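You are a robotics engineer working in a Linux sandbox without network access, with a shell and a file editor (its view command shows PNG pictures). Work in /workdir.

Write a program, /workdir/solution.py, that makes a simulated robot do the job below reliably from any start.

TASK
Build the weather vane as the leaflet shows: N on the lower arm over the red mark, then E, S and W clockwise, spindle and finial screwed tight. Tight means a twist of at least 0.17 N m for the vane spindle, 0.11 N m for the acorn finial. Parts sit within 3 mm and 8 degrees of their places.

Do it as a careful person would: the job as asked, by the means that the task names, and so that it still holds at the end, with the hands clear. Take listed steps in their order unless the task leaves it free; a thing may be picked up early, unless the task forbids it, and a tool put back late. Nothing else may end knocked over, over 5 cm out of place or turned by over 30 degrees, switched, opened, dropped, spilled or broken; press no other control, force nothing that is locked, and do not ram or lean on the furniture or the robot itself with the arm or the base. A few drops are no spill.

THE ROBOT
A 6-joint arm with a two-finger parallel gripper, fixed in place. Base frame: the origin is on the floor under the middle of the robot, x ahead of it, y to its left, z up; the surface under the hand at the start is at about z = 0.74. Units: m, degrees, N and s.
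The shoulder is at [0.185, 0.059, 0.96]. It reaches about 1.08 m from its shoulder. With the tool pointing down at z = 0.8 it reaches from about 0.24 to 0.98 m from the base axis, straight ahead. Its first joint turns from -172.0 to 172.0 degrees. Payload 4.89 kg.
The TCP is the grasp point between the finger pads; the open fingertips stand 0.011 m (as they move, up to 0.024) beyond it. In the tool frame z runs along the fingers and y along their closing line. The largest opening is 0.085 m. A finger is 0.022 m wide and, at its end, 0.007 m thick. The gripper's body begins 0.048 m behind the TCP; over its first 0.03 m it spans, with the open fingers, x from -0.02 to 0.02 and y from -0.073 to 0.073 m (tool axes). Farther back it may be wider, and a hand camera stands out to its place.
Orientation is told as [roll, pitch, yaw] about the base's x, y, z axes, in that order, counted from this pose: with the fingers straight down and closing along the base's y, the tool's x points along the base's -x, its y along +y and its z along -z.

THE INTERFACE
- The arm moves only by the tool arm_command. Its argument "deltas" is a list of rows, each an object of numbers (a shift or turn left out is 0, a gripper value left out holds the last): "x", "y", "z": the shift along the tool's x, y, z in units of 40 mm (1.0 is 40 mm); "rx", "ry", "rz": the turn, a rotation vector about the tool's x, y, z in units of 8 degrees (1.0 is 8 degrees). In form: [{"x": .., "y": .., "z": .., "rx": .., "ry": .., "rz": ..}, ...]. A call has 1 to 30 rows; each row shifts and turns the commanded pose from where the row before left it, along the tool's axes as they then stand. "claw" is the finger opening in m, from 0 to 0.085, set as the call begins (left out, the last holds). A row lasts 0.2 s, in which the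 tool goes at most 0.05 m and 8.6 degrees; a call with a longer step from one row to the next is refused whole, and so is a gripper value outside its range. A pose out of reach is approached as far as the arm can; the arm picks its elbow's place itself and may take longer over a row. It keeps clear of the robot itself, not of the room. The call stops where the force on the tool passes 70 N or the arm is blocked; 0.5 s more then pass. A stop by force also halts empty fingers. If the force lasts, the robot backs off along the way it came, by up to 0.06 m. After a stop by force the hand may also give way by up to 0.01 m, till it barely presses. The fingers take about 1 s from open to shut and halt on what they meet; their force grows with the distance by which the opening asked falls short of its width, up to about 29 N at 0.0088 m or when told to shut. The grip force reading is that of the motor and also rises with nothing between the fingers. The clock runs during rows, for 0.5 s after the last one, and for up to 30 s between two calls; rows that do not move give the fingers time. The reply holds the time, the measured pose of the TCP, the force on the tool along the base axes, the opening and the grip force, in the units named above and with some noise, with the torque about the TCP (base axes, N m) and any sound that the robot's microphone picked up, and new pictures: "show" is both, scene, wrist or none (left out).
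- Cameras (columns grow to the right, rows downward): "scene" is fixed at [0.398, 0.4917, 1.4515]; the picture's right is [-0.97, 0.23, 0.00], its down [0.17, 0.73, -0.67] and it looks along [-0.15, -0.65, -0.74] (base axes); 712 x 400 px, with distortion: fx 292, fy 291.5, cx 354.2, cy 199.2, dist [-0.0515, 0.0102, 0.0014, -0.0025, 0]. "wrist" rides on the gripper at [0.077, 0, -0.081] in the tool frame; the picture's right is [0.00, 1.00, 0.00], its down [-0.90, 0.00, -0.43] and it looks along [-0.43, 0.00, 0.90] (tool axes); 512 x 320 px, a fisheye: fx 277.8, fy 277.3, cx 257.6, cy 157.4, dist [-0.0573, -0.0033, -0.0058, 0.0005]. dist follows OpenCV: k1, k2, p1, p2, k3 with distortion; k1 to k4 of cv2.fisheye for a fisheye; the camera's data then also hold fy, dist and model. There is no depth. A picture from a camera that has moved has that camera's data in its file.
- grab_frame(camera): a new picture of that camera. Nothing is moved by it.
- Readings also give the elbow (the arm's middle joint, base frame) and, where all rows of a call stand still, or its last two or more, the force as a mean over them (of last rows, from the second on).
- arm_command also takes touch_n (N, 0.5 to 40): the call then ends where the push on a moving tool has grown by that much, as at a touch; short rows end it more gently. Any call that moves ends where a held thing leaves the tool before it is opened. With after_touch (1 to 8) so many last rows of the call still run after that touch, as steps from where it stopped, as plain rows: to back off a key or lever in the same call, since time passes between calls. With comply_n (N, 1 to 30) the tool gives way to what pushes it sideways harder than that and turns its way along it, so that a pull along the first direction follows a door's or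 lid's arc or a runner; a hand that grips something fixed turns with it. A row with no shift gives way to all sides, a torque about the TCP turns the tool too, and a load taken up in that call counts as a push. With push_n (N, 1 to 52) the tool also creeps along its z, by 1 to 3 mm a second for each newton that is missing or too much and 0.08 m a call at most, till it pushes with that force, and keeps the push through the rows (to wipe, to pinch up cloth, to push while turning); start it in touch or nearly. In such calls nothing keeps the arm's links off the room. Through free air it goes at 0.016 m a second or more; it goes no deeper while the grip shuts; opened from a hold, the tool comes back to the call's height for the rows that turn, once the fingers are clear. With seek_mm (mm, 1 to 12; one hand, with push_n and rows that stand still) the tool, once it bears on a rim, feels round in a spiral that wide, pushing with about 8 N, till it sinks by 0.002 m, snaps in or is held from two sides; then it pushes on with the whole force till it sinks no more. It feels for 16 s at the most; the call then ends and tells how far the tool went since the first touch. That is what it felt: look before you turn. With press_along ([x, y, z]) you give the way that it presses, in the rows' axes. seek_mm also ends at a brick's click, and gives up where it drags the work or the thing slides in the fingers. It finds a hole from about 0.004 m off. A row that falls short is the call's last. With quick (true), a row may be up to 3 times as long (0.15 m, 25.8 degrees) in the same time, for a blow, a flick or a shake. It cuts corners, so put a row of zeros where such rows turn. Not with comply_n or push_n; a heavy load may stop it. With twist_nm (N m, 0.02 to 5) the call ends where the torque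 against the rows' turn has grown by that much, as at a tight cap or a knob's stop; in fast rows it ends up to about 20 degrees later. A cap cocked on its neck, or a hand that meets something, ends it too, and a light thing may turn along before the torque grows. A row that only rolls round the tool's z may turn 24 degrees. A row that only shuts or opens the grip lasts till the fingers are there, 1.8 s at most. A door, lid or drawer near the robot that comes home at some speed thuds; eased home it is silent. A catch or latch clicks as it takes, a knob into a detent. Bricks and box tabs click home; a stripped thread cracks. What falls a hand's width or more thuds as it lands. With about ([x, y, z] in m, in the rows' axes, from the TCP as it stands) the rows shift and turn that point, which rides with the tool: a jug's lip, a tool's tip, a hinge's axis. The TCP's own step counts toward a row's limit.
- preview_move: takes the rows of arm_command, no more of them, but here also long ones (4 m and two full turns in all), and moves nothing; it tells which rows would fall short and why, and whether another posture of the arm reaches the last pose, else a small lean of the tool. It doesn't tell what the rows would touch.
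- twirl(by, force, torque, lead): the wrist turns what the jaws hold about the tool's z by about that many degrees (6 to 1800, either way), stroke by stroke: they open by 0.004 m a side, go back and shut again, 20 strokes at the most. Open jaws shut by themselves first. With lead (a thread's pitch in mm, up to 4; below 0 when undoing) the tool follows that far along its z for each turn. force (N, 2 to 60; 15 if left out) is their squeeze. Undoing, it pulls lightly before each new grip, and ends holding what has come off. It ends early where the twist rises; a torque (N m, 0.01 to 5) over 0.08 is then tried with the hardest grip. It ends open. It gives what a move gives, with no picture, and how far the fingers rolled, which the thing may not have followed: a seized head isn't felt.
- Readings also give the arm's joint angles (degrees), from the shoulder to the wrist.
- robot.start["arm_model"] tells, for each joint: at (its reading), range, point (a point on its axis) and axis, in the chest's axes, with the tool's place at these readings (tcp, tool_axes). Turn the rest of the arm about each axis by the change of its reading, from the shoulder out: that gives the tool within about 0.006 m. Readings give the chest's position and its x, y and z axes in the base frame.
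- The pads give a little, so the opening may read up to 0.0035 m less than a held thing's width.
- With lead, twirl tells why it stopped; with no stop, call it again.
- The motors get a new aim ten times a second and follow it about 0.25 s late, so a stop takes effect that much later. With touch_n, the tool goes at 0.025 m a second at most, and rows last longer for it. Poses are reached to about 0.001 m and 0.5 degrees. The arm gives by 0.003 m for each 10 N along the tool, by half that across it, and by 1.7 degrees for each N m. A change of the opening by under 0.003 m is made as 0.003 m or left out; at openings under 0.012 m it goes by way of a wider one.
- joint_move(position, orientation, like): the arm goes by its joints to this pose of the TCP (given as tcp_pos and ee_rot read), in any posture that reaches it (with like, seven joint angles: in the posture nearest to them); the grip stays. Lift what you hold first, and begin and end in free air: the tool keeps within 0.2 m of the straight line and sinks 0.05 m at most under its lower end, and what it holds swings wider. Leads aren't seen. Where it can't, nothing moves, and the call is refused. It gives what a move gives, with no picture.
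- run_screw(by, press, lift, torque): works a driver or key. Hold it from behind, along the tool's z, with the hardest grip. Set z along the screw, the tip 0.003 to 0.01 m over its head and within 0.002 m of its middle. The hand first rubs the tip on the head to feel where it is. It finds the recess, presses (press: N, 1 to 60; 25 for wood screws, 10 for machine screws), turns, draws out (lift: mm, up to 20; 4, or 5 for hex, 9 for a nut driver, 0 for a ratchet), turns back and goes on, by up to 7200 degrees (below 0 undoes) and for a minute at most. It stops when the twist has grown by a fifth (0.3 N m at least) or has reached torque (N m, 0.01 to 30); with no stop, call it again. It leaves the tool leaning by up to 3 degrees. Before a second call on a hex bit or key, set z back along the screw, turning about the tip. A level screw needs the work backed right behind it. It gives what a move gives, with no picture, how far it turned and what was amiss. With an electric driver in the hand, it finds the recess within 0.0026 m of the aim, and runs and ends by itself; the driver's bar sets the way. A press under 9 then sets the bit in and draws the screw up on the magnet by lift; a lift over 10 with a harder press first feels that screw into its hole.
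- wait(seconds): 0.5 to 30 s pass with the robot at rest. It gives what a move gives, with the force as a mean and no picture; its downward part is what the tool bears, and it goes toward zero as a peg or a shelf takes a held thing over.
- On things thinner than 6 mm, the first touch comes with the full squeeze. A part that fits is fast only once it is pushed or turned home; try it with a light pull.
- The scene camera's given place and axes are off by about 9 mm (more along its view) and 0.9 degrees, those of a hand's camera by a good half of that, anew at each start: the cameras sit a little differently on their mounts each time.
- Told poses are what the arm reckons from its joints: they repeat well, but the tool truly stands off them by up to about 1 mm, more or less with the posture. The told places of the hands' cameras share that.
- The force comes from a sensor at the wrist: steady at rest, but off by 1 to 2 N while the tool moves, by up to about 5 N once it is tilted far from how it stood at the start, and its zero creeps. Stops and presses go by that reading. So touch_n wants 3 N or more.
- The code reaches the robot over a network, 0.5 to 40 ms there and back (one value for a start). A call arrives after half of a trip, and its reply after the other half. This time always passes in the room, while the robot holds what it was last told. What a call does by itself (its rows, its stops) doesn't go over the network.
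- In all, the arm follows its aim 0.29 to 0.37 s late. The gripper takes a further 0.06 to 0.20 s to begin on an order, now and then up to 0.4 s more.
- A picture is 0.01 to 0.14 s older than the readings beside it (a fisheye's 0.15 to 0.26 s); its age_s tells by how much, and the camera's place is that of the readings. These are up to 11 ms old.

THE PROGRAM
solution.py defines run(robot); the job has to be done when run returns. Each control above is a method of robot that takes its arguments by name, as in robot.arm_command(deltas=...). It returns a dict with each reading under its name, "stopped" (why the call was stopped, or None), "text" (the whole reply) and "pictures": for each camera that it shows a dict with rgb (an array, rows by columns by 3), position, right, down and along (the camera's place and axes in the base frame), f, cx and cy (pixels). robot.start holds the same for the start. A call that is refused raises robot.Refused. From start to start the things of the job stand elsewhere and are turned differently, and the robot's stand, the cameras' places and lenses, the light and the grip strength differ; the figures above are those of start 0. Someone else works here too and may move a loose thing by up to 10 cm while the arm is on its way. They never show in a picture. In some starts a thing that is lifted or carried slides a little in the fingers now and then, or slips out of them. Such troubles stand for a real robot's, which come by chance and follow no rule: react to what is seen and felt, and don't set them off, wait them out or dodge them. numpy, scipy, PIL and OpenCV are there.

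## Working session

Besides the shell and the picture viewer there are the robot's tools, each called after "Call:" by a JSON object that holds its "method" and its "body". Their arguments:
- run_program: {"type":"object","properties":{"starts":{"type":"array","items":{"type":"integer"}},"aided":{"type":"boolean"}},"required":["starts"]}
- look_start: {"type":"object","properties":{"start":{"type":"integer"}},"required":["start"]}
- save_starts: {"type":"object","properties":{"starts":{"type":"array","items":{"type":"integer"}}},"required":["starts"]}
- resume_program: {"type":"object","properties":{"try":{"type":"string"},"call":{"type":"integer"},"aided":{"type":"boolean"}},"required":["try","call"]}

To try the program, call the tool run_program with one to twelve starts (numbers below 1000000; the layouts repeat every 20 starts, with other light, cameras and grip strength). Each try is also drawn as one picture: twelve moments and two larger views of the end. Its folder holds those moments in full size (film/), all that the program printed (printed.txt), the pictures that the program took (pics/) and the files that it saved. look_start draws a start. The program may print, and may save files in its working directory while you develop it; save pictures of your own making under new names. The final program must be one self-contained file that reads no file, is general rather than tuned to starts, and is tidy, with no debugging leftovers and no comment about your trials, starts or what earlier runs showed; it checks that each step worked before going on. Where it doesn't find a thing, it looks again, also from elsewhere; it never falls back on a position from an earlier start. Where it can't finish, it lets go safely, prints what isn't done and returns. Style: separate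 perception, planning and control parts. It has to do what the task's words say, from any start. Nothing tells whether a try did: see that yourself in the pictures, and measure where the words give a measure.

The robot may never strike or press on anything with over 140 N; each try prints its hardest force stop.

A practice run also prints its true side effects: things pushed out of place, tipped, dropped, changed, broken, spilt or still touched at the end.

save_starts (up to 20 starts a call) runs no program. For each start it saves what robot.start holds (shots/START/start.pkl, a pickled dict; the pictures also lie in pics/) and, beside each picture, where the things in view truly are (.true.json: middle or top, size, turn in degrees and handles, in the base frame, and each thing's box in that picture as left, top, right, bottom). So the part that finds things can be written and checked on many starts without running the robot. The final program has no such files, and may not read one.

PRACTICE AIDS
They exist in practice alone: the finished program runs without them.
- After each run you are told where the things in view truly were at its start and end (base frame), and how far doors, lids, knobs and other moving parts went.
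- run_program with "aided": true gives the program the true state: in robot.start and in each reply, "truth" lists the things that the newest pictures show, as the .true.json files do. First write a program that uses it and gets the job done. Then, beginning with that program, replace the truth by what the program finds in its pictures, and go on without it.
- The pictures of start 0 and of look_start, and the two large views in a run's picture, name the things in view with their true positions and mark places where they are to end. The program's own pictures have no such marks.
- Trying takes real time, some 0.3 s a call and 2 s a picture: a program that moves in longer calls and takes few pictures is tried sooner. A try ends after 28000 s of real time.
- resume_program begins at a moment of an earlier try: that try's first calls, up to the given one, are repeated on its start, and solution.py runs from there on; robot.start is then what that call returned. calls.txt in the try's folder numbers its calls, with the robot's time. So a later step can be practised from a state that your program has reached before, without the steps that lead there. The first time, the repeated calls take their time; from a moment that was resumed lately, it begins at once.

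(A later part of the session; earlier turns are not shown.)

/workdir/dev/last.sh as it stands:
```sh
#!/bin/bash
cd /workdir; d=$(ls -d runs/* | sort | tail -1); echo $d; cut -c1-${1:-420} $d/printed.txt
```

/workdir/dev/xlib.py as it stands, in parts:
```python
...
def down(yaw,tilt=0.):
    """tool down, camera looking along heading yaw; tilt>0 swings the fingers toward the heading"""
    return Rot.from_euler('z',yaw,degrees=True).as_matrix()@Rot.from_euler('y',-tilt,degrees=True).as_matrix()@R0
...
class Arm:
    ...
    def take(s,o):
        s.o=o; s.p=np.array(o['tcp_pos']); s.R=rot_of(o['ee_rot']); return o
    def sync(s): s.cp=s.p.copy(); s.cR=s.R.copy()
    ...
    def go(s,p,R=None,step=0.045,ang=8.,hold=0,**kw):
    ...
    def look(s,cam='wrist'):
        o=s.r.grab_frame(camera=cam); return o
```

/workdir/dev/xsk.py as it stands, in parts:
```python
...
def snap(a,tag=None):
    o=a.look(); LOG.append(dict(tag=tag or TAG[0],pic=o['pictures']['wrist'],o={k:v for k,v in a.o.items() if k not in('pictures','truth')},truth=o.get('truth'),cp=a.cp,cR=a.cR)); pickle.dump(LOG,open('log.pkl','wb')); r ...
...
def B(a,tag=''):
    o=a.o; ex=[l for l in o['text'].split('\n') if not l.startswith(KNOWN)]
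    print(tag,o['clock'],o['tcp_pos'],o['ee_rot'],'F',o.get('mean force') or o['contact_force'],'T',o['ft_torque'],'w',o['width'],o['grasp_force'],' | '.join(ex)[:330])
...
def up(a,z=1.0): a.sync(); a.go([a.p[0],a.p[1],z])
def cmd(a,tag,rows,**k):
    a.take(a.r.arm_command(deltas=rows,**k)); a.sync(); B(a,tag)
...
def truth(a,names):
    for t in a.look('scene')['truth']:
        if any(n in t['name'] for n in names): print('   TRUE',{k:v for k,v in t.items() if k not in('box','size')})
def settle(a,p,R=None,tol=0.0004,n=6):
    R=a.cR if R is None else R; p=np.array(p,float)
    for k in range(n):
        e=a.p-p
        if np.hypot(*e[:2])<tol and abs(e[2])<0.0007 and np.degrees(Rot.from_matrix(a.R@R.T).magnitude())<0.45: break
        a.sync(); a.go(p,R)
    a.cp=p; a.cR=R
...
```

Call:
{"method": "resume_program", "body": {"try": "runs/009_start4", "call": 182, "aided": true}}

```text
start 4: the program ran to its end; ended at 498 s after 75 calls; force stops 0; side effects: none; picture: runs/010_start4/film.png
truly, at the start (base frame, m): vane foot middle [0.452, -0.38, 0.803], turned 143.0 degrees; iron skirt middle [0.415, -0.23, 0.751], turned -148.0 degrees; large copper ball middle [0.31, -0.434, 0.761], turned -63.0 degrees; wide brass collar middle [0.22, -0.439, 0.748], turned -163.0 degrees; compass arm middle [0.764, -0.064, 0.75], turned -129.0 degrees; compass arm middle [0.867, -0.214, 0.757], turned -21.0 degrees; iron washer middle [0.621, -0.36, 0.744], turned -65.0 degrees; small copper ball middle [0.279, -0.329, 0.754], turned 133.0 degrees; small brass ring middle [0.147, -0.654, 0.744], turned 139.0 degrees; vane arrow middle [0.499, -0.541, 0.769], turned 40.0 degrees; small brass ring middle [0.382, -0.288, 0.744], turned -60.0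 degrees; east letter middle [0.651, -0.01, 0.78], turned -135.0 degrees; north letter middle [0.602, -0.059, 0.78], turned -135.0 degrees; west letter middle [0.552, -0.108, 0.78], turned -135.0 degrees; south letter middle [0.503, -0.158, 0.78], turned -135.0 degrees; vane spindle middle [0.217, -0.614, 0.794], turned -155.0 degrees
truly, at the end (base frame, m): vane foot middle [0.447, -0.379, 0.803], turned 142.0 degrees; iron skirt middle [0.448, -0.379, 0.763], turned 172.0 degrees; wide brass collar middle [0.447, -0.379, 0.782], turned -172.0 degrees; compass arm middle [0.447, -0.379, 0.842], turned 141.0 degrees; compass arm middle [0.448, -0.379, 0.85], turned -129.0 degrees; iron washer middle [0.447, -0.378, 0.852], turned -105.0 degrees; small copper ball middle [0.279, -0.329, 0.754], turned 133.0 degrees; small brass ring middle [0.147, -0.654, 0.744], turned 139.0 degrees; vane arrow middle [0.499, -0.541, 0.769], turned 40.0 degrees; small brass ring middle [0.382, -0.288, 0.744], turned -60.0 degrees; east letter middle [0.651, -0.01, 0.78], turned -135.0 degrees; north letter middle [0.602, -0.059, 0.78], turned -135.0 degrees; west letter middle [0.552, -0.108, 0.78], turned -135.0 degrees; south letter middle [0.503, -0.158, 0.78], turned -135.0 degrees; vane spindle middle [0.447, -0.379, 0.909], turned -155.0 degrees; acorn finial middle [0.227, -0.536, 0.752], turned -172.0 degrees
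134.1, 0.07), (-137.1, 0.05), (-140.2, 0.06), (-142.9, 0.07), (-145.9, 0.05), (-148.8, 0.09), (-152.0, 0.1), (-155.2, 0.07), (-158.0, 0.07)]
   TRUE {'name': 'vane foot', 'centre': [0.447, -0.379, 0.803], 'yaw': 142.0, 'tilt': 0, 'foot_top_z': [0.74, 0.865]}
   TRUE {'name': 'compass arm', 'centre': [0.447, -0.379, 0.842], 'yaw': 141.0, 'tilt': 0, 'foot_top_z': [0.832, 0.852]}
   TRUE {'name': 'compass arm', 'centre': [0.448, -0.379, 0.85], 'yaw': -129.0, 'tilt': 0, 'foot_top_z': [0.84, 0.86]}
   TRUE {'name': 'vane spindle', 'centre': [0.447, -0.379, 0.909], 'yaw': -156.0, 'tilt': 0, 'foot_top_z': [0.856, 0.963]}
[(-154.2, -0.01), (-150.4, 0.0), (-146.2, -0.03), (-142.6, -0.03), (-138.3, -0.03), (-134.2, -0.02), (-130.4, -0.01), (-126.3, 0.02), (-122.1, -0.03), (-118.3, -0.03), (-114.3, -0.02), (-110.2, -0.01), (-106.2, -0.02), (-102.1, 0.03), (-98.3, -0.01), (-94.1, -0.02), (-90.3, -0.04), (-86.4, -0.02), (-82.1, -0.02), (-78.4, 0.0)]
   TRUE {'name': 'vane foot', 'centre': [0.447, -0.379, 0.803], 'yaw': 142.0, 'tilt': 0, 'foot_top_z': [0.74, 0.865]}
   TRUE {'name': 'compass arm', 'centre': [0.447, -0.379, 0.842], 'yaw': 142.0, 'tilt': 0, 'foot_top_z': [0.832, 0.852]}
   TRUE {'name': 'compass arm', 'centre': [0.448, -0.379, 0.85], 'yaw': -128.0, 'tilt': 0, 'foot_top_z': [0.84, 0.86]}
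   TRUE {'name': 'vane spindle', 'centre': [0.447, -0.379, 0.909], 'yaw': -140.0, 'tilt': 0, 'foot_top_z': [0.856, 0.963]}
[(-81.1, 0.05), (-83.9, 0.06), (-87.0, 0.05), (-90.3, 0.05), (-92.9, 0.07), (-96.1, 0.08), (-99.2, 0.06), (-102.1, 0.05), (-105.1, 0.06), (-107.9, 0.07), (-110.9, 0.03), (-114.1, 0.08), (-117.1, 0.07), (-120.2, 0.07), (-123.1, 0.08), (-126.1, 0.07), (-129.1, 0.07), (-132.1, 0.06), (-134.9, 0.04), (-138.0, 0.06), (-141.3, 0.06), (-143.9, 0.05), (-147.0, 0.07), (-150.2, 0.06), (-152.9, 0.05), (-155.9, 0.06), (-159.0, 0.05), (-162.1, 0.03), (-164.8, 0.05), (-167.9, 0.08)]
   TRUE {'name': 'vane foot', 'centre': [0.447, -0.379, 0.803], 'yaw': 142.0, 'tilt': 0, 'foot_top_z': [0.74, 0.865]}
   TRUE {'name': 'compass arm', 'centre': [0.447, -0.379, 0.842], 'yaw': 141.0, 'tilt': 0, 'foot_top_z': [0.832, 0.852]}
   TRUE {'name': 'compass arm', 'centre': [0.448, -0.379, 0.85], 'yaw': -129.0, 'tilt': 0, 'foot_top_z': [0.84, 0.86]}
   TRUE {'name': 'vane spindle', 'centre': [0.447, -0.379, 0.909], 'yaw': -155.0, 'tilt': 0, 'foot_top_z': [0.856, 0.963]}
open 496.8 [0.4463, -0.3792, 0.9185] [-0.3, 0.4, -168.0] F [1.25, 0.3, 0.64] T [-0.06, 0.15, 0.02] w 0.0199 0.1
```

```bash
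/workdir/dev/last.sh 1430 | head -5
```

```text
runs/010_start4
{'stopped': None, 'clock': 411.7, 'tcp_pos': [0.4469, -0.3796, 0.9183], 'ee_rot': [0.0, 0.5, -116.0], 'contact_force': [0.2, 0.0, 0.2], 'mean force': [0.22, 0.13, 0.4], 'ft_torque': [-0.02, 0.01, 0.0], 'width': 0.0139, 'grasp_force': 0.0, 'joint angles': [-58.9, 13.1, 0.0, 109.7, 122.6, 89.6, 57.1], 'elbow': [0.1158, -0.0791, 1.3739], 'chest position': [-0.0001, -0.0, 0.96], 'chest axes': [[1.0, 0.0, 0.0], [0.0, 1.0, 0.0], [0.0, 0.0, 1.0]], 'fingers rolled': 573.0, 'strokes': 8}
shut 412.9 [0.4469, -0.3796, 0.9183] [0.0, 0.5, -115.9] F [0.2, 0.12, 0.43] T [-0.05, 0.03, 0.02] w 0.0079 41.8 
[[-0.03, 0.04, 0.04], [-0.02, 0.05, 0.02], [-0.01, 0.0, 0.01], [-0.04, 0.01, 0.01], [-0.05, 0.03, 0.0]]
[(-119.0, 0.06), (-122.0, 0.07), (-125.1, 0.07), (-128.2, 0.05), (-131.3, 0.06), (-134.1, 0.07), (-137.1, 0.05), (-140.2, 0.06), (-142.9, 0.07), (-145.9, 0.05), (-148.8, 0.09), (-152.0, 0.1), (-155.2, 0.07), (-158.0, 0.07)]
```

```bash
cd /workdir; cat > dev/x4.py <<'E'
def tzm(a,n=3):
    return round(float(np.mean([a.take(a.r.wait(seconds=0.5))['ft_torque'][2] for i in range(n)])),3)
def turn(a,P,deg,step=4.,**k):
    n=int(np.ceil(abs(deg)/step)); ax=a.R.T@[0,0,1.]*deg/n/8; ab=a.R.T@(np.array([*P,a.p[2]])-a.p)
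    a.take(a.r.arm_command(deltas=[dict(rx=float(ax[0]),ry=float(ax[1]),rz=float(ax[2]))]*n,about=[float(v) for v in ab],**k)); a.sync()
def run(robot):
    a=Arm(robot); P=np.array([0.447,-0.379])
    cmd(a,'shut',[{}],claw=0.)
    for t in (0.06,0.1,0.15):
        cmd(a,'tw%g'%t,[{'rz':1}]*3,twist_nm=t); cmd(a,'open',[{}],claw=0.02); cmd(a,'back',[{'rz':-1}]*3);cmd(a,'shut',[{}],claw=0.)
    cmd(a,'open',[{}],claw=0.045); up(a,1.02)
    R=down(-20,35); G=np.array([*P,Z+0.136]); p=G-R[:,2]*0.012
    a.go(p-R[:,2]*0.12+[0,0,0.05],R); a.sync(); a.go(p-R[:,2]*0.12,R); a.go(p,R,step=0.01,touch_n=5); B(a,'in'); settle(a,p,R); snap(a); print(tzm(a))
    cmd(a,'shut',[{}],claw=0.); print(tzm(a)); truth(a,['spindle','foot'])
    for i in range(16):
        turn(a,P,-3); t=a.o['ft_torque'][2]; print(a.o['ee_rot'][2],t,tzm(a,2),a.o['mean force'],a.o['stopped'], [l for l in a.o['text'].split('\n') if 'heard' in l],[(t['name'][5:],t['yaw']) for t in a.look('scene')['truth'] if t['name'] in('vane foot','vane spindle')] if i%3==2 else '')
    cmd(a,'open',[{}],claw=0.045); a.go(a.p-a.R[:,2]*0.1); truth(a,['spindle','foot','arm']); up(a,1.05)
E
cat dev/xlib.py dev/xsk.py dev/x4.py > solution.py
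```

```text
(no output)
```

Call:
{"method": "resume_program", "body": {"try": "runs/009_start4", "call": 182, "aided": true}}

```text
start 4: the program ran to its end; ended at 500 s after 88 calls; force stops 0; side effects: none; picture: runs/011_start4/film.png
truly, at the start (base frame, m): vane foot middle [0.452, -0.38, 0.803], turned 143.0 degrees; iron skirt middle [0.415, -0.23, 0.751], turned -148.0 degrees; large copper ball middle [0.31, -0.434, 0.761], turned -63.0 degrees; wide brass collar middle [0.22, -0.439, 0.748], turned -163.0 degrees; compass arm middle [0.764, -0.064, 0.75], turned -129.0 degrees; compass arm middle [0.867, -0.214, 0.757], turned -21.0 degrees; iron washer middle [0.621, -0.36, 0.744], turned -65.0 degrees; small copper ball middle [0.279, -0.329, 0.754], turned 133.0 degrees; small brass ring middle [0.147, -0.654, 0.744], turned 139.0 degrees; vane arrow middle [0.499, -0.541, 0.769], turned 40.0 degrees; small brass ring middle [0.382, -0.288, 0.744], turned -60.0 degrees; east letter middle [0.651, -0.01, 0.78], turned -135.0 degrees; north letter middle [0.602, -0.059, 0.78], turned -135.0 degrees; west letter middle [0.552, -0.108, 0.78], turned -135.0 degrees; south letter middle [0.503, -0.158, 0.78], turned -135.0 degrees; vane spindle middle [0.217, -0.614, 0.794], turned -155.0 degrees
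truly, at the end (base frame, m): vane foot middle [0.448, -0.379, 0.803], turned 142.0 degrees; iron skirt middle [0.448, -0.379, 0.763], turned 172.0 degrees; wide brass collar middle [0.447, -0.379, 0.782], turned -173.0 degrees; compass arm middle [0.448, -0.379, 0.842], turned 140.0 degrees; compass arm middle [0.448, -0.379, 0.85], turned -131.0 degrees; iron washer middle [0.447, -0.378, 0.852], turned -108.0 degrees; small copper ball middle [0.279, -0.329, 0.754], turned 133.0 degrees; small brass ring middle [0.147, -0.654, 0.744], turned 139.0 degrees; vane arrow middle [0.499, -0.541, 0.769], turned 40.0 degrees; small brass ring middle [0.382, -0.288, 0.744], turned -60.0 degrees; east letter middle [0.651, -0.01, 0.78], turned -135.0 degrees; north letter middle [0.602, -0.059, 0.78], turned -135.0 degrees; west letter middle [0.552, -0.108, 0.78], turned -135.0 degrees; south letter middle [0.503, -0.158, 0.78], turned -135.0 degrees; vane spindle middle [0.448, -0.379, 0.909], turned 180.0 degrees; acorn finial middle [0.227, -0.536, 0.752], turned -172.0 degrees
] F [-0.2, -0.6, 0.4] T [0.01, -0.03, 0.07] w 0.0079 42.3 
open 425.3 [0.4469, -0.3794, 0.9184] [-0.1, 0.5, -119.8] F [0.04, -0.37, 0.49] T [0.0, 0.01, 0.01] w 0.0199 0.2 
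back 426.5 [0.4469, -0.3793, 0.9185] [0.0, 0.5, -95.8] F [0.2, 0.5, 0.4] T [-0.07, 0.01, 0.02] w 0.0199 0.0 
shut 427.9 [0.4471, -0.3793, 0.9185] [0.0, 0.5, -95.8] F [0.54, 0.43, 0.27] T [-0.04, 0.03, 0.02] w 0.0079 42.0 
open 429.4 [0.4471, -0.3793, 0.9185] [0.0, 0.5, -95.8] F [0.27, 0.47, 0.3] T [-0.04, -0.01, 0.01] w 0.0449 0.1 
in 440.0 [0.4402, -0.3764, 0.8854] [-0.2, -35.1, -19.9] F [0.6, 0.5, 1.8] T [0.01, 0.23, -0.03] w 0.0449 0.0 
-0.053
shut 447.7 [0.4403, -0.3765, 0.8857] [0.1, -34.7, -20.1] F [1.02, 0.3, 1.97] T [0.08, 0.33, -0.07] w 0.024 41.9 
-0.107
   TRUE {'name': 'vane foot', 'centre': [0.447, -0.379, 0.803], 'yaw': 142.0, 'tilt': 0, 'foot_top_z': [0.74, 0.865]}
   TRUE {'name': 'vane spindle', 'centre': [0.447, -0.379, 0.909], 'yaw': -154.0, 'tilt': 0, 'foot_top_z': [0.856, 0.963]}
-23.2 0.08 -0.005 [-1.18, -1.66, 1.54] None [] 
-25.9 0.15 0.01 [0.46, -0.17, 1.7] None [] 
-29.0 0.09 0.005 [-2.42, -0.56, 1.86] None [] [('foot', 142.0), ('spindle', -163.0)]
-31.9 0.15 0.065 [-2.47, -1.62, 1.39] None [] 
-34.9 0.22 0.07 [-2.57, -1.32, 1.23] None [] 
-37.9 0.26 0.105 [-2.67, -1.74, 1.55] None [] [('foot', 142.0), ('spindle', -172.0)]
-40.6 0.29 0.19 [-2.67, -1.65, 1.53] None [] 
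-43.8 0.16 0.005 [2.02, -1.45, 1.64] None [] 
-46.9 0.22 0.04 [-1.02, 0.78, 1.59] None [] [('foot', 142.0), ('spindle', -175.0)]
-50.0 0.24 0.085 [-2.67, -0.75, 1.2] None [] 
-52.4 0.3 0.155 [-0.13, -0.4, 1.61] None [] 
-55.4 0.46 0.235 [-0.3, -1.19, 1.5] None [] [('foot', 142.0), ('spindle', -177.0)]
-58.3 0.44 0.185 [0.17, -1.44, 1.62] None [] 
-61.2 0.43 0.14 [-0.04, -0.03, 1.11] None [] 
-64.5 0.36 0.18 [0.6, -2.25, 1.4] None [] [('foot', 142.0), ('spindle', -180.0)]
-67.7 0.21 0.135 [1.23, -3.08, 1.61] None [] 
open 497.8 [0.445, -0.3728, 0.8856] [0.0, -34.9, -67.9] F [0.47, -1.38, 1.36] T [0.24, 0.12, 0.02] w 0.0449 0.0 
   TRUE {'name': 'vane foot', 'centre': [0.448, -0.379, 0.803], 'yaw': 142.0, 'tilt': 0, 'foot_top_z': [0.74, 0.865]}
   TRUE {'name': 'compass arm', 'centre': [0.448, -0.379, 0.842], 'yaw': 140.0, 'tilt': 0, 'foot_top_z': [0.832, 0.852]}
   TRUE {'name': 'compass arm', 'centre': [0.448, -0.379, 0.85], 'yaw': -131.0, 'tilt': 0, 'foot_top_z': [0.84, 0.86]}
   TRUE {'name': 'vane spindle', 'centre': [0.448, -0.379, 0.909], 'yaw': 180.0, 'tilt': 0, 'foot_top_z': [0.856, 0.963]}
```

```bash
/workdir/dev/last.sh 330 | sed 's/; the commanded.*//' | head -26
```

```text
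runs/011_start4
shut 412.9 [0.4469, -0.3796, 0.9183] [0.0, 0.5, -115.9] F [0.2, 0.12, 0.43] T [-0.05, 0.03, 0.02] w 0.0079 41.8 
tw0.06 413.8 [0.4469, -0.3795, 0.9183] [-0.1, 0.5, -119.8] F [0.9, 0.7, 0.0] T [-0.01, 0.05, -0.06] w 0.0079 41.9 stopped in row 3: the torque grew by the amount asked
open 415.0 [0.4469, -0.3795, 0.9183] [-0.1, 0.5, -119.7] F [0.65, 0.29, -0.25] T [-0.02, 0.07, 0.01] w 0.0199 0.1 
back 416.2 [0.4469, -0.3795, 0.9184] [0.0, 0.5, -95.6] F [0.4, -0.1, 0.6] T [-0.01, 0.04, 0.01] w 0.0199 0.1 
shut 417.6 [0.4471, -0.3795, 0.9184] [0.0, 0.5, -95.6] F [0.81, -0.13, 0.6] T [-0.01, 0.05, 0.03] w 0.0079 42.1 
tw0.1 419.3 [0.4469, -0.3796, 0.9184] [-0.1, 0.5, -119.6] F [1.1, -0.1, 0.3] T [-0.09, 0.14, 0.08] w 0.0079 41.5 
open 420.5 [0.4469, -0.3796, 0.9184] [-0.1, 0.5, -119.6] F [0.99, 0.23, 0.21] T [-0.03, 0.15, 0.03] w 0.0199 0.1 
back 421.7 [0.4469, -0.3795, 0.9184] [0.0, 0.5, -95.8] F [0.7, 0.1, 0.3] T [-0.03, 0.1, 0.02] w 0.0199 0.0 
shut 422.9 [0.4471, -0.3795, 0.9184] [0.0, 0.5, -95.8] F [1.36, -0.08, 0.35] T [-0.02, 0.11, 0.05] w 0.0079 42.2 
tw0.15 424.1 [0.4469, -0.3794, 0.9184] [-0.1, 0.5, -119.8] F [-0.2, -0.6, 0.4] T [0.01, -0.03, 0.07] w 0.0079 42.3 
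open 425.3 [0.4469, -0.3794, 0.9184] [-0.1, 0.5, -119.8] F [0.04, -0.37, 0.49] T [0.0, 0.01, 0.01] w 0.0199 0.2 
back 426.5 [0.4469, -0.3793, 0.9185] [0.0, 0.5, -95.8] F [0.2, 0.5, 0.4] T [-0.07, 0.01, 0.02] w 0.0199 0.0 
shut 427.9 [0.4471, -0.3793, 0.9185] [0.0, 0.5, -95.8] F [0.54, 0.43, 0.27] T [-0.04, 0.03, 0.02] w 0.0079 42.0 
open 429.4 [0.4471, -0.3793, 0.9185] [0.0, 0.5, -95.8] F [0.27, 0.47, 0.3] T [-0.04, -0.01, 0.01] w 0.0449 0.1 
in 440.0 [0.4402, -0.3764, 0.8854] [-0.2, -35.1, -19.9] F [0.6, 0.5, 1.8] T [0.01, 0.23, -0.03] w 0.0449 0.0 
-0.053
shut 447.7 [0.4403, -0.3765, 0.8857] [0.1, -34.7, -20.1] F [1.02, 0.3, 1.97] T [0.08, 0.33, -0.07] w 0.024 41.9 
-0.107
   TRUE {'name': 'vane foot', 'centre': [0.447, -0.379, 0.803], 'yaw': 142.0, 'tilt': 0, 'foot_top_z': [0.74, 0.865]}
   TRUE {'name': 'vane spindle', 'centre': [0.447, -0.379, 0.909], 'yaw': -154.0, 'tilt': 0, 'foot_top_z': [0.856, 0.963]}
-23.2 0.08 -0.005 [-1.18, -1.66, 1.54] None [] 
-25.9 0.15 0.01 [0.46, -0.17, 1.7] None [] 
-29.0 0.09 0.005 [-2.42, -0.56, 1.86] None [] [('foot', 142.0), ('spindle', -163.0)]
-31.9 0.15 0.065 [-2.47, -1.62, 1.39] None [] 
-34.9 0.22 0.07 [-2.57, -1.32, 1.23] None [] 
```

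```bash
cd /workdir; ls; ls dev runs; cat dev/xlib.py; cat dev/xsk.py
```

```text
dev
pics
runs
sheet.py
shots
solution.py
start0
dev:
cal1.py
cal2.py
last.sh
leaf.py
leaf2.py
meas.py
show.py
x1.py
x2.py
x3.py
x4.py
x5.py
xlib.py
xsk.py

runs:
002_start4
003_start0
004_start4
005_start4
006_start4
007_start4
008_start4
009_start4
010_start4
011_start4
import numpy as np, cv2, pickle
from scipy.spatial.transform import Rotation as Rot
R0=np.diag([-1.,1.,-1.])
def rot_of(rpy): return Rot.from_euler('xyz',rpy,degrees=True).as_matrix()@R0
def rpy_of(R): return Rot.from_matrix(R@R0).as_euler('xyz',degrees=True)
def down(yaw,tilt=0.):
    """tool down, camera looking along heading yaw; tilt>0 swings the fingers toward the heading"""
    return Rot.from_euler('z',yaw,degrees=True).as_matrix()@Rot.from_euler('y',-tilt,degrees=True).as_matrix()@R0
class Cam:
    def __init__(s,p):
        s.rgb=p.get('rgb'); s.pos=np.array(p['position'],float)
        M=np.array([p['right'],p['down'],p['along']],float); u,_,v=np.linalg.svd(M); s.R=u@v
        s.f=p['f']; s.fy=p.get('fy',p['f']); s.cx=p['cx']; s.cy=p['cy']; s.dist=np.array(p['dist'],float); s.fish=p.get('model')=='fisheye'
    def project(s,P):
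        P=np.asarray(P,float); q=(P-s.pos)@s.R.T
        x,y,z=q[...,0],q[...,1],q[...,2]
        if s.fish:
            r=np.hypot(x,y)+1e-12; t=np.arctan2(r,z); t2=t*t; k=s.dist
            d=t*(1+t2*(k[0]+t2*(k[1]+t2*(k[2]+t2*k[3]))))/r; u,v=x*d,y*d
        else:
            x=x/z;y=y/z;r2=x*x+y*y;k1,k2,p1,p2,k3=s.dist
            g=1+r2*(k1+r2*(k2+r2*k3)); u=x*g+2*p1*x*y+p2*(r2+2*x*x); v=y*g+p1*(r2+2*y*y)+2*p2*x*y
        return np.stack([u*s.f+s.cx,v*s.fy+s.cy],-1)
    def ray(s,uv):
        uv=np.asarray(uv,float); u=(uv[...,0]-s.cx)/s.f; v=(uv[...,1]-s.cy)/s.fy
        if s.fish:
            d=np.hypot(u,v)+1e-12; t=d.copy(); k=s.dist
            for _ in range(12):
                t2=t*t; t=d/(1+t2*(k[0]+t2*(k[1]+t2*(k[2]+t2*k[3]))))
            q=np.stack([u/d*np.sin(t),v/d*np.sin(t),np.cos(t)],-1)
        else:
            x,y=u.copy(),v.copy();k1,k2,p1,p2,k3=s.dist
            for _ in range(20):
                r2=x*x+y*y;g=1+r2*(k1+r2*(k2+r2*k3))
                x,y=(u-2*p1*x*y-p2*(r2+2*x*x))/g,(v-p1*(r2+2*y*y)-2*p2*x*y)/g
            q=np.stack([x,y,np.ones_like(x)],-1); q/=np.linalg.norm(q,axis=-1,keepdims=True)
        return q@s.R
    def on_z(s,uv,z):
        d=s.ray(uv); return s.pos+d*((z-s.pos[2])/d[...,2])[...,None]
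def tri(cams,uvs):
    A=np.zeros((3,3));b=np.zeros(3)
    for c,uv in zip(cams,uvs):
        d=c.ray(uv);M=np.eye(3)-np.outer(d,d);A+=M;b+=M@c.pos
    return np.linalg.solve(A,b)
class Arm:
    def __init__(s,robot):
        s.r=robot; s.take(robot.start); s.sync()
    def take(s,o):
        s.o=o; s.p=np.array(o['tcp_pos']); s.R=rot_of(o['ee_rot']); return o
    def sync(s): s.cp=s.p.copy(); s.cR=s.R.copy()
    def rows(s,p,R,step=0.045,ang=8.):
        rv=Rot.from_matrix(s.cR.T@R).as_rotvec(degrees=True); d=np.array(p)-s.cp
        n=max(1,int(np.ceil(max(np.linalg.norm(d)/step,np.linalg.norm(rv)/ang))))
        out=[];Rk=s.cR.copy();dR=Rot.from_rotvec(rv/n,degrees=True).as_matrix()
        for i in range(n):
            t=Rk.T@d/n/0.04; a=rv/n/8
            out.append(dict(x=t[0],y=t[1],z=t[2],rx=a[0],ry=a[1],rz=a[2])); Rk=Rk@dR
        return [{k:float(v) for k,v in r.items()} for r in out]
    def go(s,p,R=None,step=0.045,ang=8.,hold=0,**kw):
        R=s.cR if R is None else R
        rows=s.rows(p,R,step,ang)+[{}]*hold
        show=kw.pop('show',None)
        while rows:
            k=dict(kw)
            if len(rows)<=30 and show: k['show']=show
            o=s.take(s.r.arm_command(deltas=rows[:30],**k)); rows=rows[30:]
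            if o['stopped']: s.sync(); return o
        s.cp=np.array(p,float); s.cR=R
        return o
    def look(s,cam='wrist'):
        o=s.r.grab_frame(camera=cam); return o
CAM=np.array([0.077,0,-0.081]); ALONG=np.array([-0.43,0,0.903])
LOG=[];TAG=[''];Z=0.74
def snap(a,tag=None):
    o=a.look(); LOG.append(dict(tag=tag or TAG[0],pic=o['pictures']['wrist'],o={k:v for k,v in a.o.items() if k not in('pictures','truth')},truth=o.get('truth'),cp=a.cp,cR=a.cR)); pickle.dump(LOG,open('log.pkl','wb')); return o
def view(a,target,dist,yaw,tilt,tag=None,**kw):
    R=down(yaw,tilt); c=np.array(target)-R@ALONG*dist
    a.go(c-R@CAM,R,hold=3,**kw); return snap(a,tag)
KNOWN=('clock','tcp_pos','ee_rot','contact_force','mean force','ft_torque','width','grasp_force','joint angles','elbow','chest','joints allow')
def B(a,tag=''):
    o=a.o; ex=[l for l in o['text'].split('\n') if not l.startswith(KNOWN)]
    print(tag,o['clock'],o['tcp_pos'],o['ee_rot'],'F',o.get('mean force') or o['contact_force'],'T',o['ft_torque'],'w',o['width'],o['grasp_force'],' | '.join(ex)[:330])
def tip(w): return np.interp(w,[0,0.012,0.025,0.04,0.055,0.07,0.085],[0.0238,0.0244,0.024,0.0224,0.0196,0.0159,0.0105])
def up(a,z=1.0): a.sync(); a.go([a.p[0],a.p[1],z])
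def cmd(a,tag,rows,**k):
    a.take(a.r.arm_command(deltas=rows,**k)); a.sync(); B(a,tag)
def pick(a,c,yaw,w,tipz,hi=1.0,extra=0.016):
    a.go([c[0],c[1],hi],down(yaw),claw=min(0.085,w+extra))
    a.go([c[0],c[1],Z+tipz+tip(w)+0.04]); a.go([c[0],c[1],Z+tipz+tip(w)],step=0.015,hold=2); B(a,'at')
    a.take(a.r.arm_command(deltas=[{}],claw=0.0)); B(a,'shut'); zg=a.p[2]-Z
    a.go([c[0],c[1],a.cp[2]+0.03],step=0.015); a.go([c[0],c[1],hi],hold=2); B(a,'lifted'); snap(a,'held'); return zg
def lower(a,xy,z,tag,touch=5,step=0.004):
    a.go([xy[0],xy[1],z],step=step,touch_n=touch); B(a,tag); return a.o['stopped']
def release(a,w,hi=1.0):
    a.take(a.r.arm_command(deltas=[{}],claw=w)); B(a,'open'); up(a,hi)
def truth(a,names):
    for t in a.look('scene')['truth']:
        if any(n in t['name'] for n in names): print('   TRUE',{k:v for k,v in t.items() if k not in('box','size')})
def settle(a,p,R=None,tol=0.0004,n=6):
    R=a.cR if R is None else R; p=np.array(p,float)
    for k in range(n):
        e=a.p-p
        if np.hypot(*e[:2])<tol and abs(e[2])<0.0007 and np.degrees(Rot.from_matrix(a.R@R.T).magnitude())<0.45: break
        a.sync(); a.go(p,R)
    a.cp=p; a.cR=R
def pick(a,c,yaw,w,tipz,hi=1.0,extra=0.016):
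    R=down(yaw); wo=min(0.085,w+extra)
    a.go([c[0],c[1],hi],R,claw=wo); a.sync()
    p=np.array([c[0],c[1],Z+tipz+tip(w)])
    a.go(p+[0,0,0.03],R); a.sync(); a.go(p,R,step=0.015,hold=1); settle(a,p,R); B(a,'at')
    a.take(a.r.arm_command(deltas=[{}],claw=0.0)); B(a,'shut'); zg=a.p[2]-Z
    a.go([c[0],c[1],a.cp[2]+0.03],step=0.015); a.go([c[0],c[1],hi],hold=2); B(a,'lifted'); snap(a,'held')
    assert a.o['width']>0.002
    return zg
def where(a,name,k=0):
    return [t for t in a.look('scene')['truth']+a.look()['truth'] if name in t['name']][k]
def thread(a,name,q,zg,top,seat,yaw,w,hi=1.0,tries=2,seek=3):
    R=down(yaw); a.go([*q,hi],R); a.sync(); p=[*q,Z+zg+top+0.004]; a.go(p,R,hold=1); settle(a,p,R); B(a,'over'); snap(a,'over')
    for k in range(tries+1):
        s=lower(a,q,Z+zg+seat-0.002,'lower'); print('   bottom at',a.p[2]-Z-zg)
        if a.p[2]-Z-zg<seat+0.002 or k==tries: break
        cmd(a,'seek',[{}]*3,push_n=8,seek_mm=seek); q=a.p[:2].copy(); print('   bottom at',a.p[2]-Z-zg)
        if a.p[2]-Z-zg<seat+0.002: break
    snap(a,'down')
```

```bash
cd /workdir; cat dev/x4.py; cat dev/show.py dev/leaf.py dev/last.sh; cat dev/cal1.py | head -60
```

```text
def tzm(a,n=3):
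    return round(float(np.mean([a.take(a.r.wait(seconds=0.5))['ft_torque'][2] for i in range(n)])),3)
def turn(a,P,deg,step=4.,**k):
    n=int(np.ceil(abs(deg)/step)); ax=a.R.T@[0,0,1.]*deg/n/8; ab=a.R.T@(np.array([*P,a.p[2]])-a.p)
    a.take(a.r.arm_command(deltas=[dict(rx=float(ax[0]),ry=float(ax[1]),rz=float(ax[2]))]*n,about=[float(v) for v in ab],**k)); a.sync()
def run(robot):
    a=Arm(robot); P=np.array([0.447,-0.379])
    cmd(a,'shut',[{}],claw=0.)
    for t in (0.06,0.1,0.15):
        cmd(a,'tw%g'%t,[{'rz':1}]*3,twist_nm=t); cmd(a,'open',[{}],claw=0.02); cmd(a,'back',[{'rz':-1}]*3);cmd(a,'shut',[{}],claw=0.)
    cmd(a,'open',[{}],claw=0.045); up(a,1.02)
    R=down(-20,35); G=np.array([*P,Z+0.136]); p=G-R[:,2]*0.012
    a.go(p-R[:,2]*0.12+[0,0,0.05],R); a.sync(); a.go(p-R[:,2]*0.12,R); a.go(p,R,step=0.01,touch_n=5); B(a,'in'); settle(a,p,R); snap(a); print(tzm(a))
    cmd(a,'shut',[{}],claw=0.); print(tzm(a)); truth(a,['spindle','foot'])
    for i in range(16):
        turn(a,P,-3); t=a.o['ft_torque'][2]; print(a.o['ee_rot'][2],t,tzm(a,2),a.o['mean force'],a.o['stopped'], [l for l in a.o['text'].split('\n') if 'heard' in l],[(t['name'][5:],t['yaw']) for t in a.look('scene')['truth'] if t['name'] in('vane foot','vane spindle')] if i%3==2 else '')
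    cmd(a,'open',[{}],claw=0.045); a.go(a.p-a.R[:,2]*0.1); truth(a,['spindle','foot','arm']); up(a,1.05)
import sys,pickle,cv2,numpy as np
def sheet(ims,cols,fn,scale=1):
    h=max(i.shape[0] for i in ims);w=max(i.shape[1] for i in ims)
    rows=-(-len(ims)//cols); S=np.zeros((rows*h,cols*w,3),np.uint8)
    for k,i in enumerate(ims):
        if i.ndim==2: i=np.dstack([i]*3)
        S[k//cols*h:k//cols*h+i.shape[0],k%cols*w:k%cols*w+i.shape[1]]=i
    if scale!=1: S=cv2.resize(S,None,fx=scale,fy=scale,interpolation=cv2.INTER_CUBIC if scale>1 else cv2.INTER_AREA)
    cv2.imwrite('/workdir/pics/'+fn,S[...,::-1])
import sys,glob,json; sys.path.insert(0,'/workdir/dev')
from xlib import *
def load(f):
    p=json.load(open(f[:-4]+'.json')); p['rgb']=cv2.imread(f)[...,::-1].copy(); return Cam(p)
if __name__=='__main__':
    fs=sorted(glob.glob('runs/003_start0/pics/*wrist.png'))[-12:]
    ims=[cv2.imread(f) for f in fs]
    for r in range(3):
        row=ims[4*r:4*r+4][::(1 if r!=1 else -1)]
        im=np.vstack([np.hstack(row[:2]),np.hstack(row[2:])])
        cv2.imwrite(f'pics/leaf{r}.png',cv2.resize(im,None,fx=1.6,fy=1.6,interpolation=cv2.INTER_CUBIC))
#!/bin/bash
cd /workdir; d=$(ls -d runs/* | sort | tail -1); echo $d; cut -c1-${1:-420} $d/printed.txt
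from show import *
from xlib import *
import copy,time
from scipy.optimize import least_squares
from scipy.sparse import lil_matrix
NOM_R=np.array([[0,1,0],[-0.9026,0,-0.4305],[-0.4305,0,0.9026]]);NOM_T=np.array([0.0768,0,-0.0816])
def adj(c,x,base=None):
    d=copy.copy(c); p,R=(c.pos,c.R) if base is None else base
    d.pos=p+R.T@x[:3]; d.R=Rot.from_rotvec(x[3:6]).as_matrix()@R
    if len(x)>6: d.f=c.f*(1+x[6]); d.fy=c.fy*(1+x[6]); d.cx=c.cx+x[7]*278; d.cy=c.cy+x[8]*278; d.dist=c.dist+[x[9],0,0,0]
    return d
def ortho(c,ctr,half,res,z):
    g=np.arange(-half,half,res); X,Y=np.meshgrid(g+ctr[0],g+ctr[1]); P=np.dstack([X,Y,np.full_like(X,z)])
    uv=c.project(P).astype(np.float32)
    ok=(uv[...,0]>25)&(uv[...,0]<487)&(uv[...,1]>2)&((uv[...,1]<185)|((abs(uv[...,0]-257)<85)&(uv[...,1]<280)))
    return cv2.remap(c.rgb.astype(np.float32),uv[...,0],uv[...,1],cv2.INTER_CUBIC),ok
if __name__=='__main__':
    L=pickle.load(open('../runs/004_start4/log.pkl','rb'))
    C=[Cam(l['pic']) for l in L[:11]]
    ims=[]
    for c in C[:6]:
        im,ok=ortho(c,(0.452,-0.38),0.25,0.001,0.74)
        g=np.log(im.sum(2)+20); g=cv2.GaussianBlur(g,(0,0),1.2)-cv2.GaussianBlur(g,(0,0),5)
        ims.append(np.clip(128+g*2500*ok,0,255).astype(np.uint8))
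    sheet(ims,3,'a.png')
```

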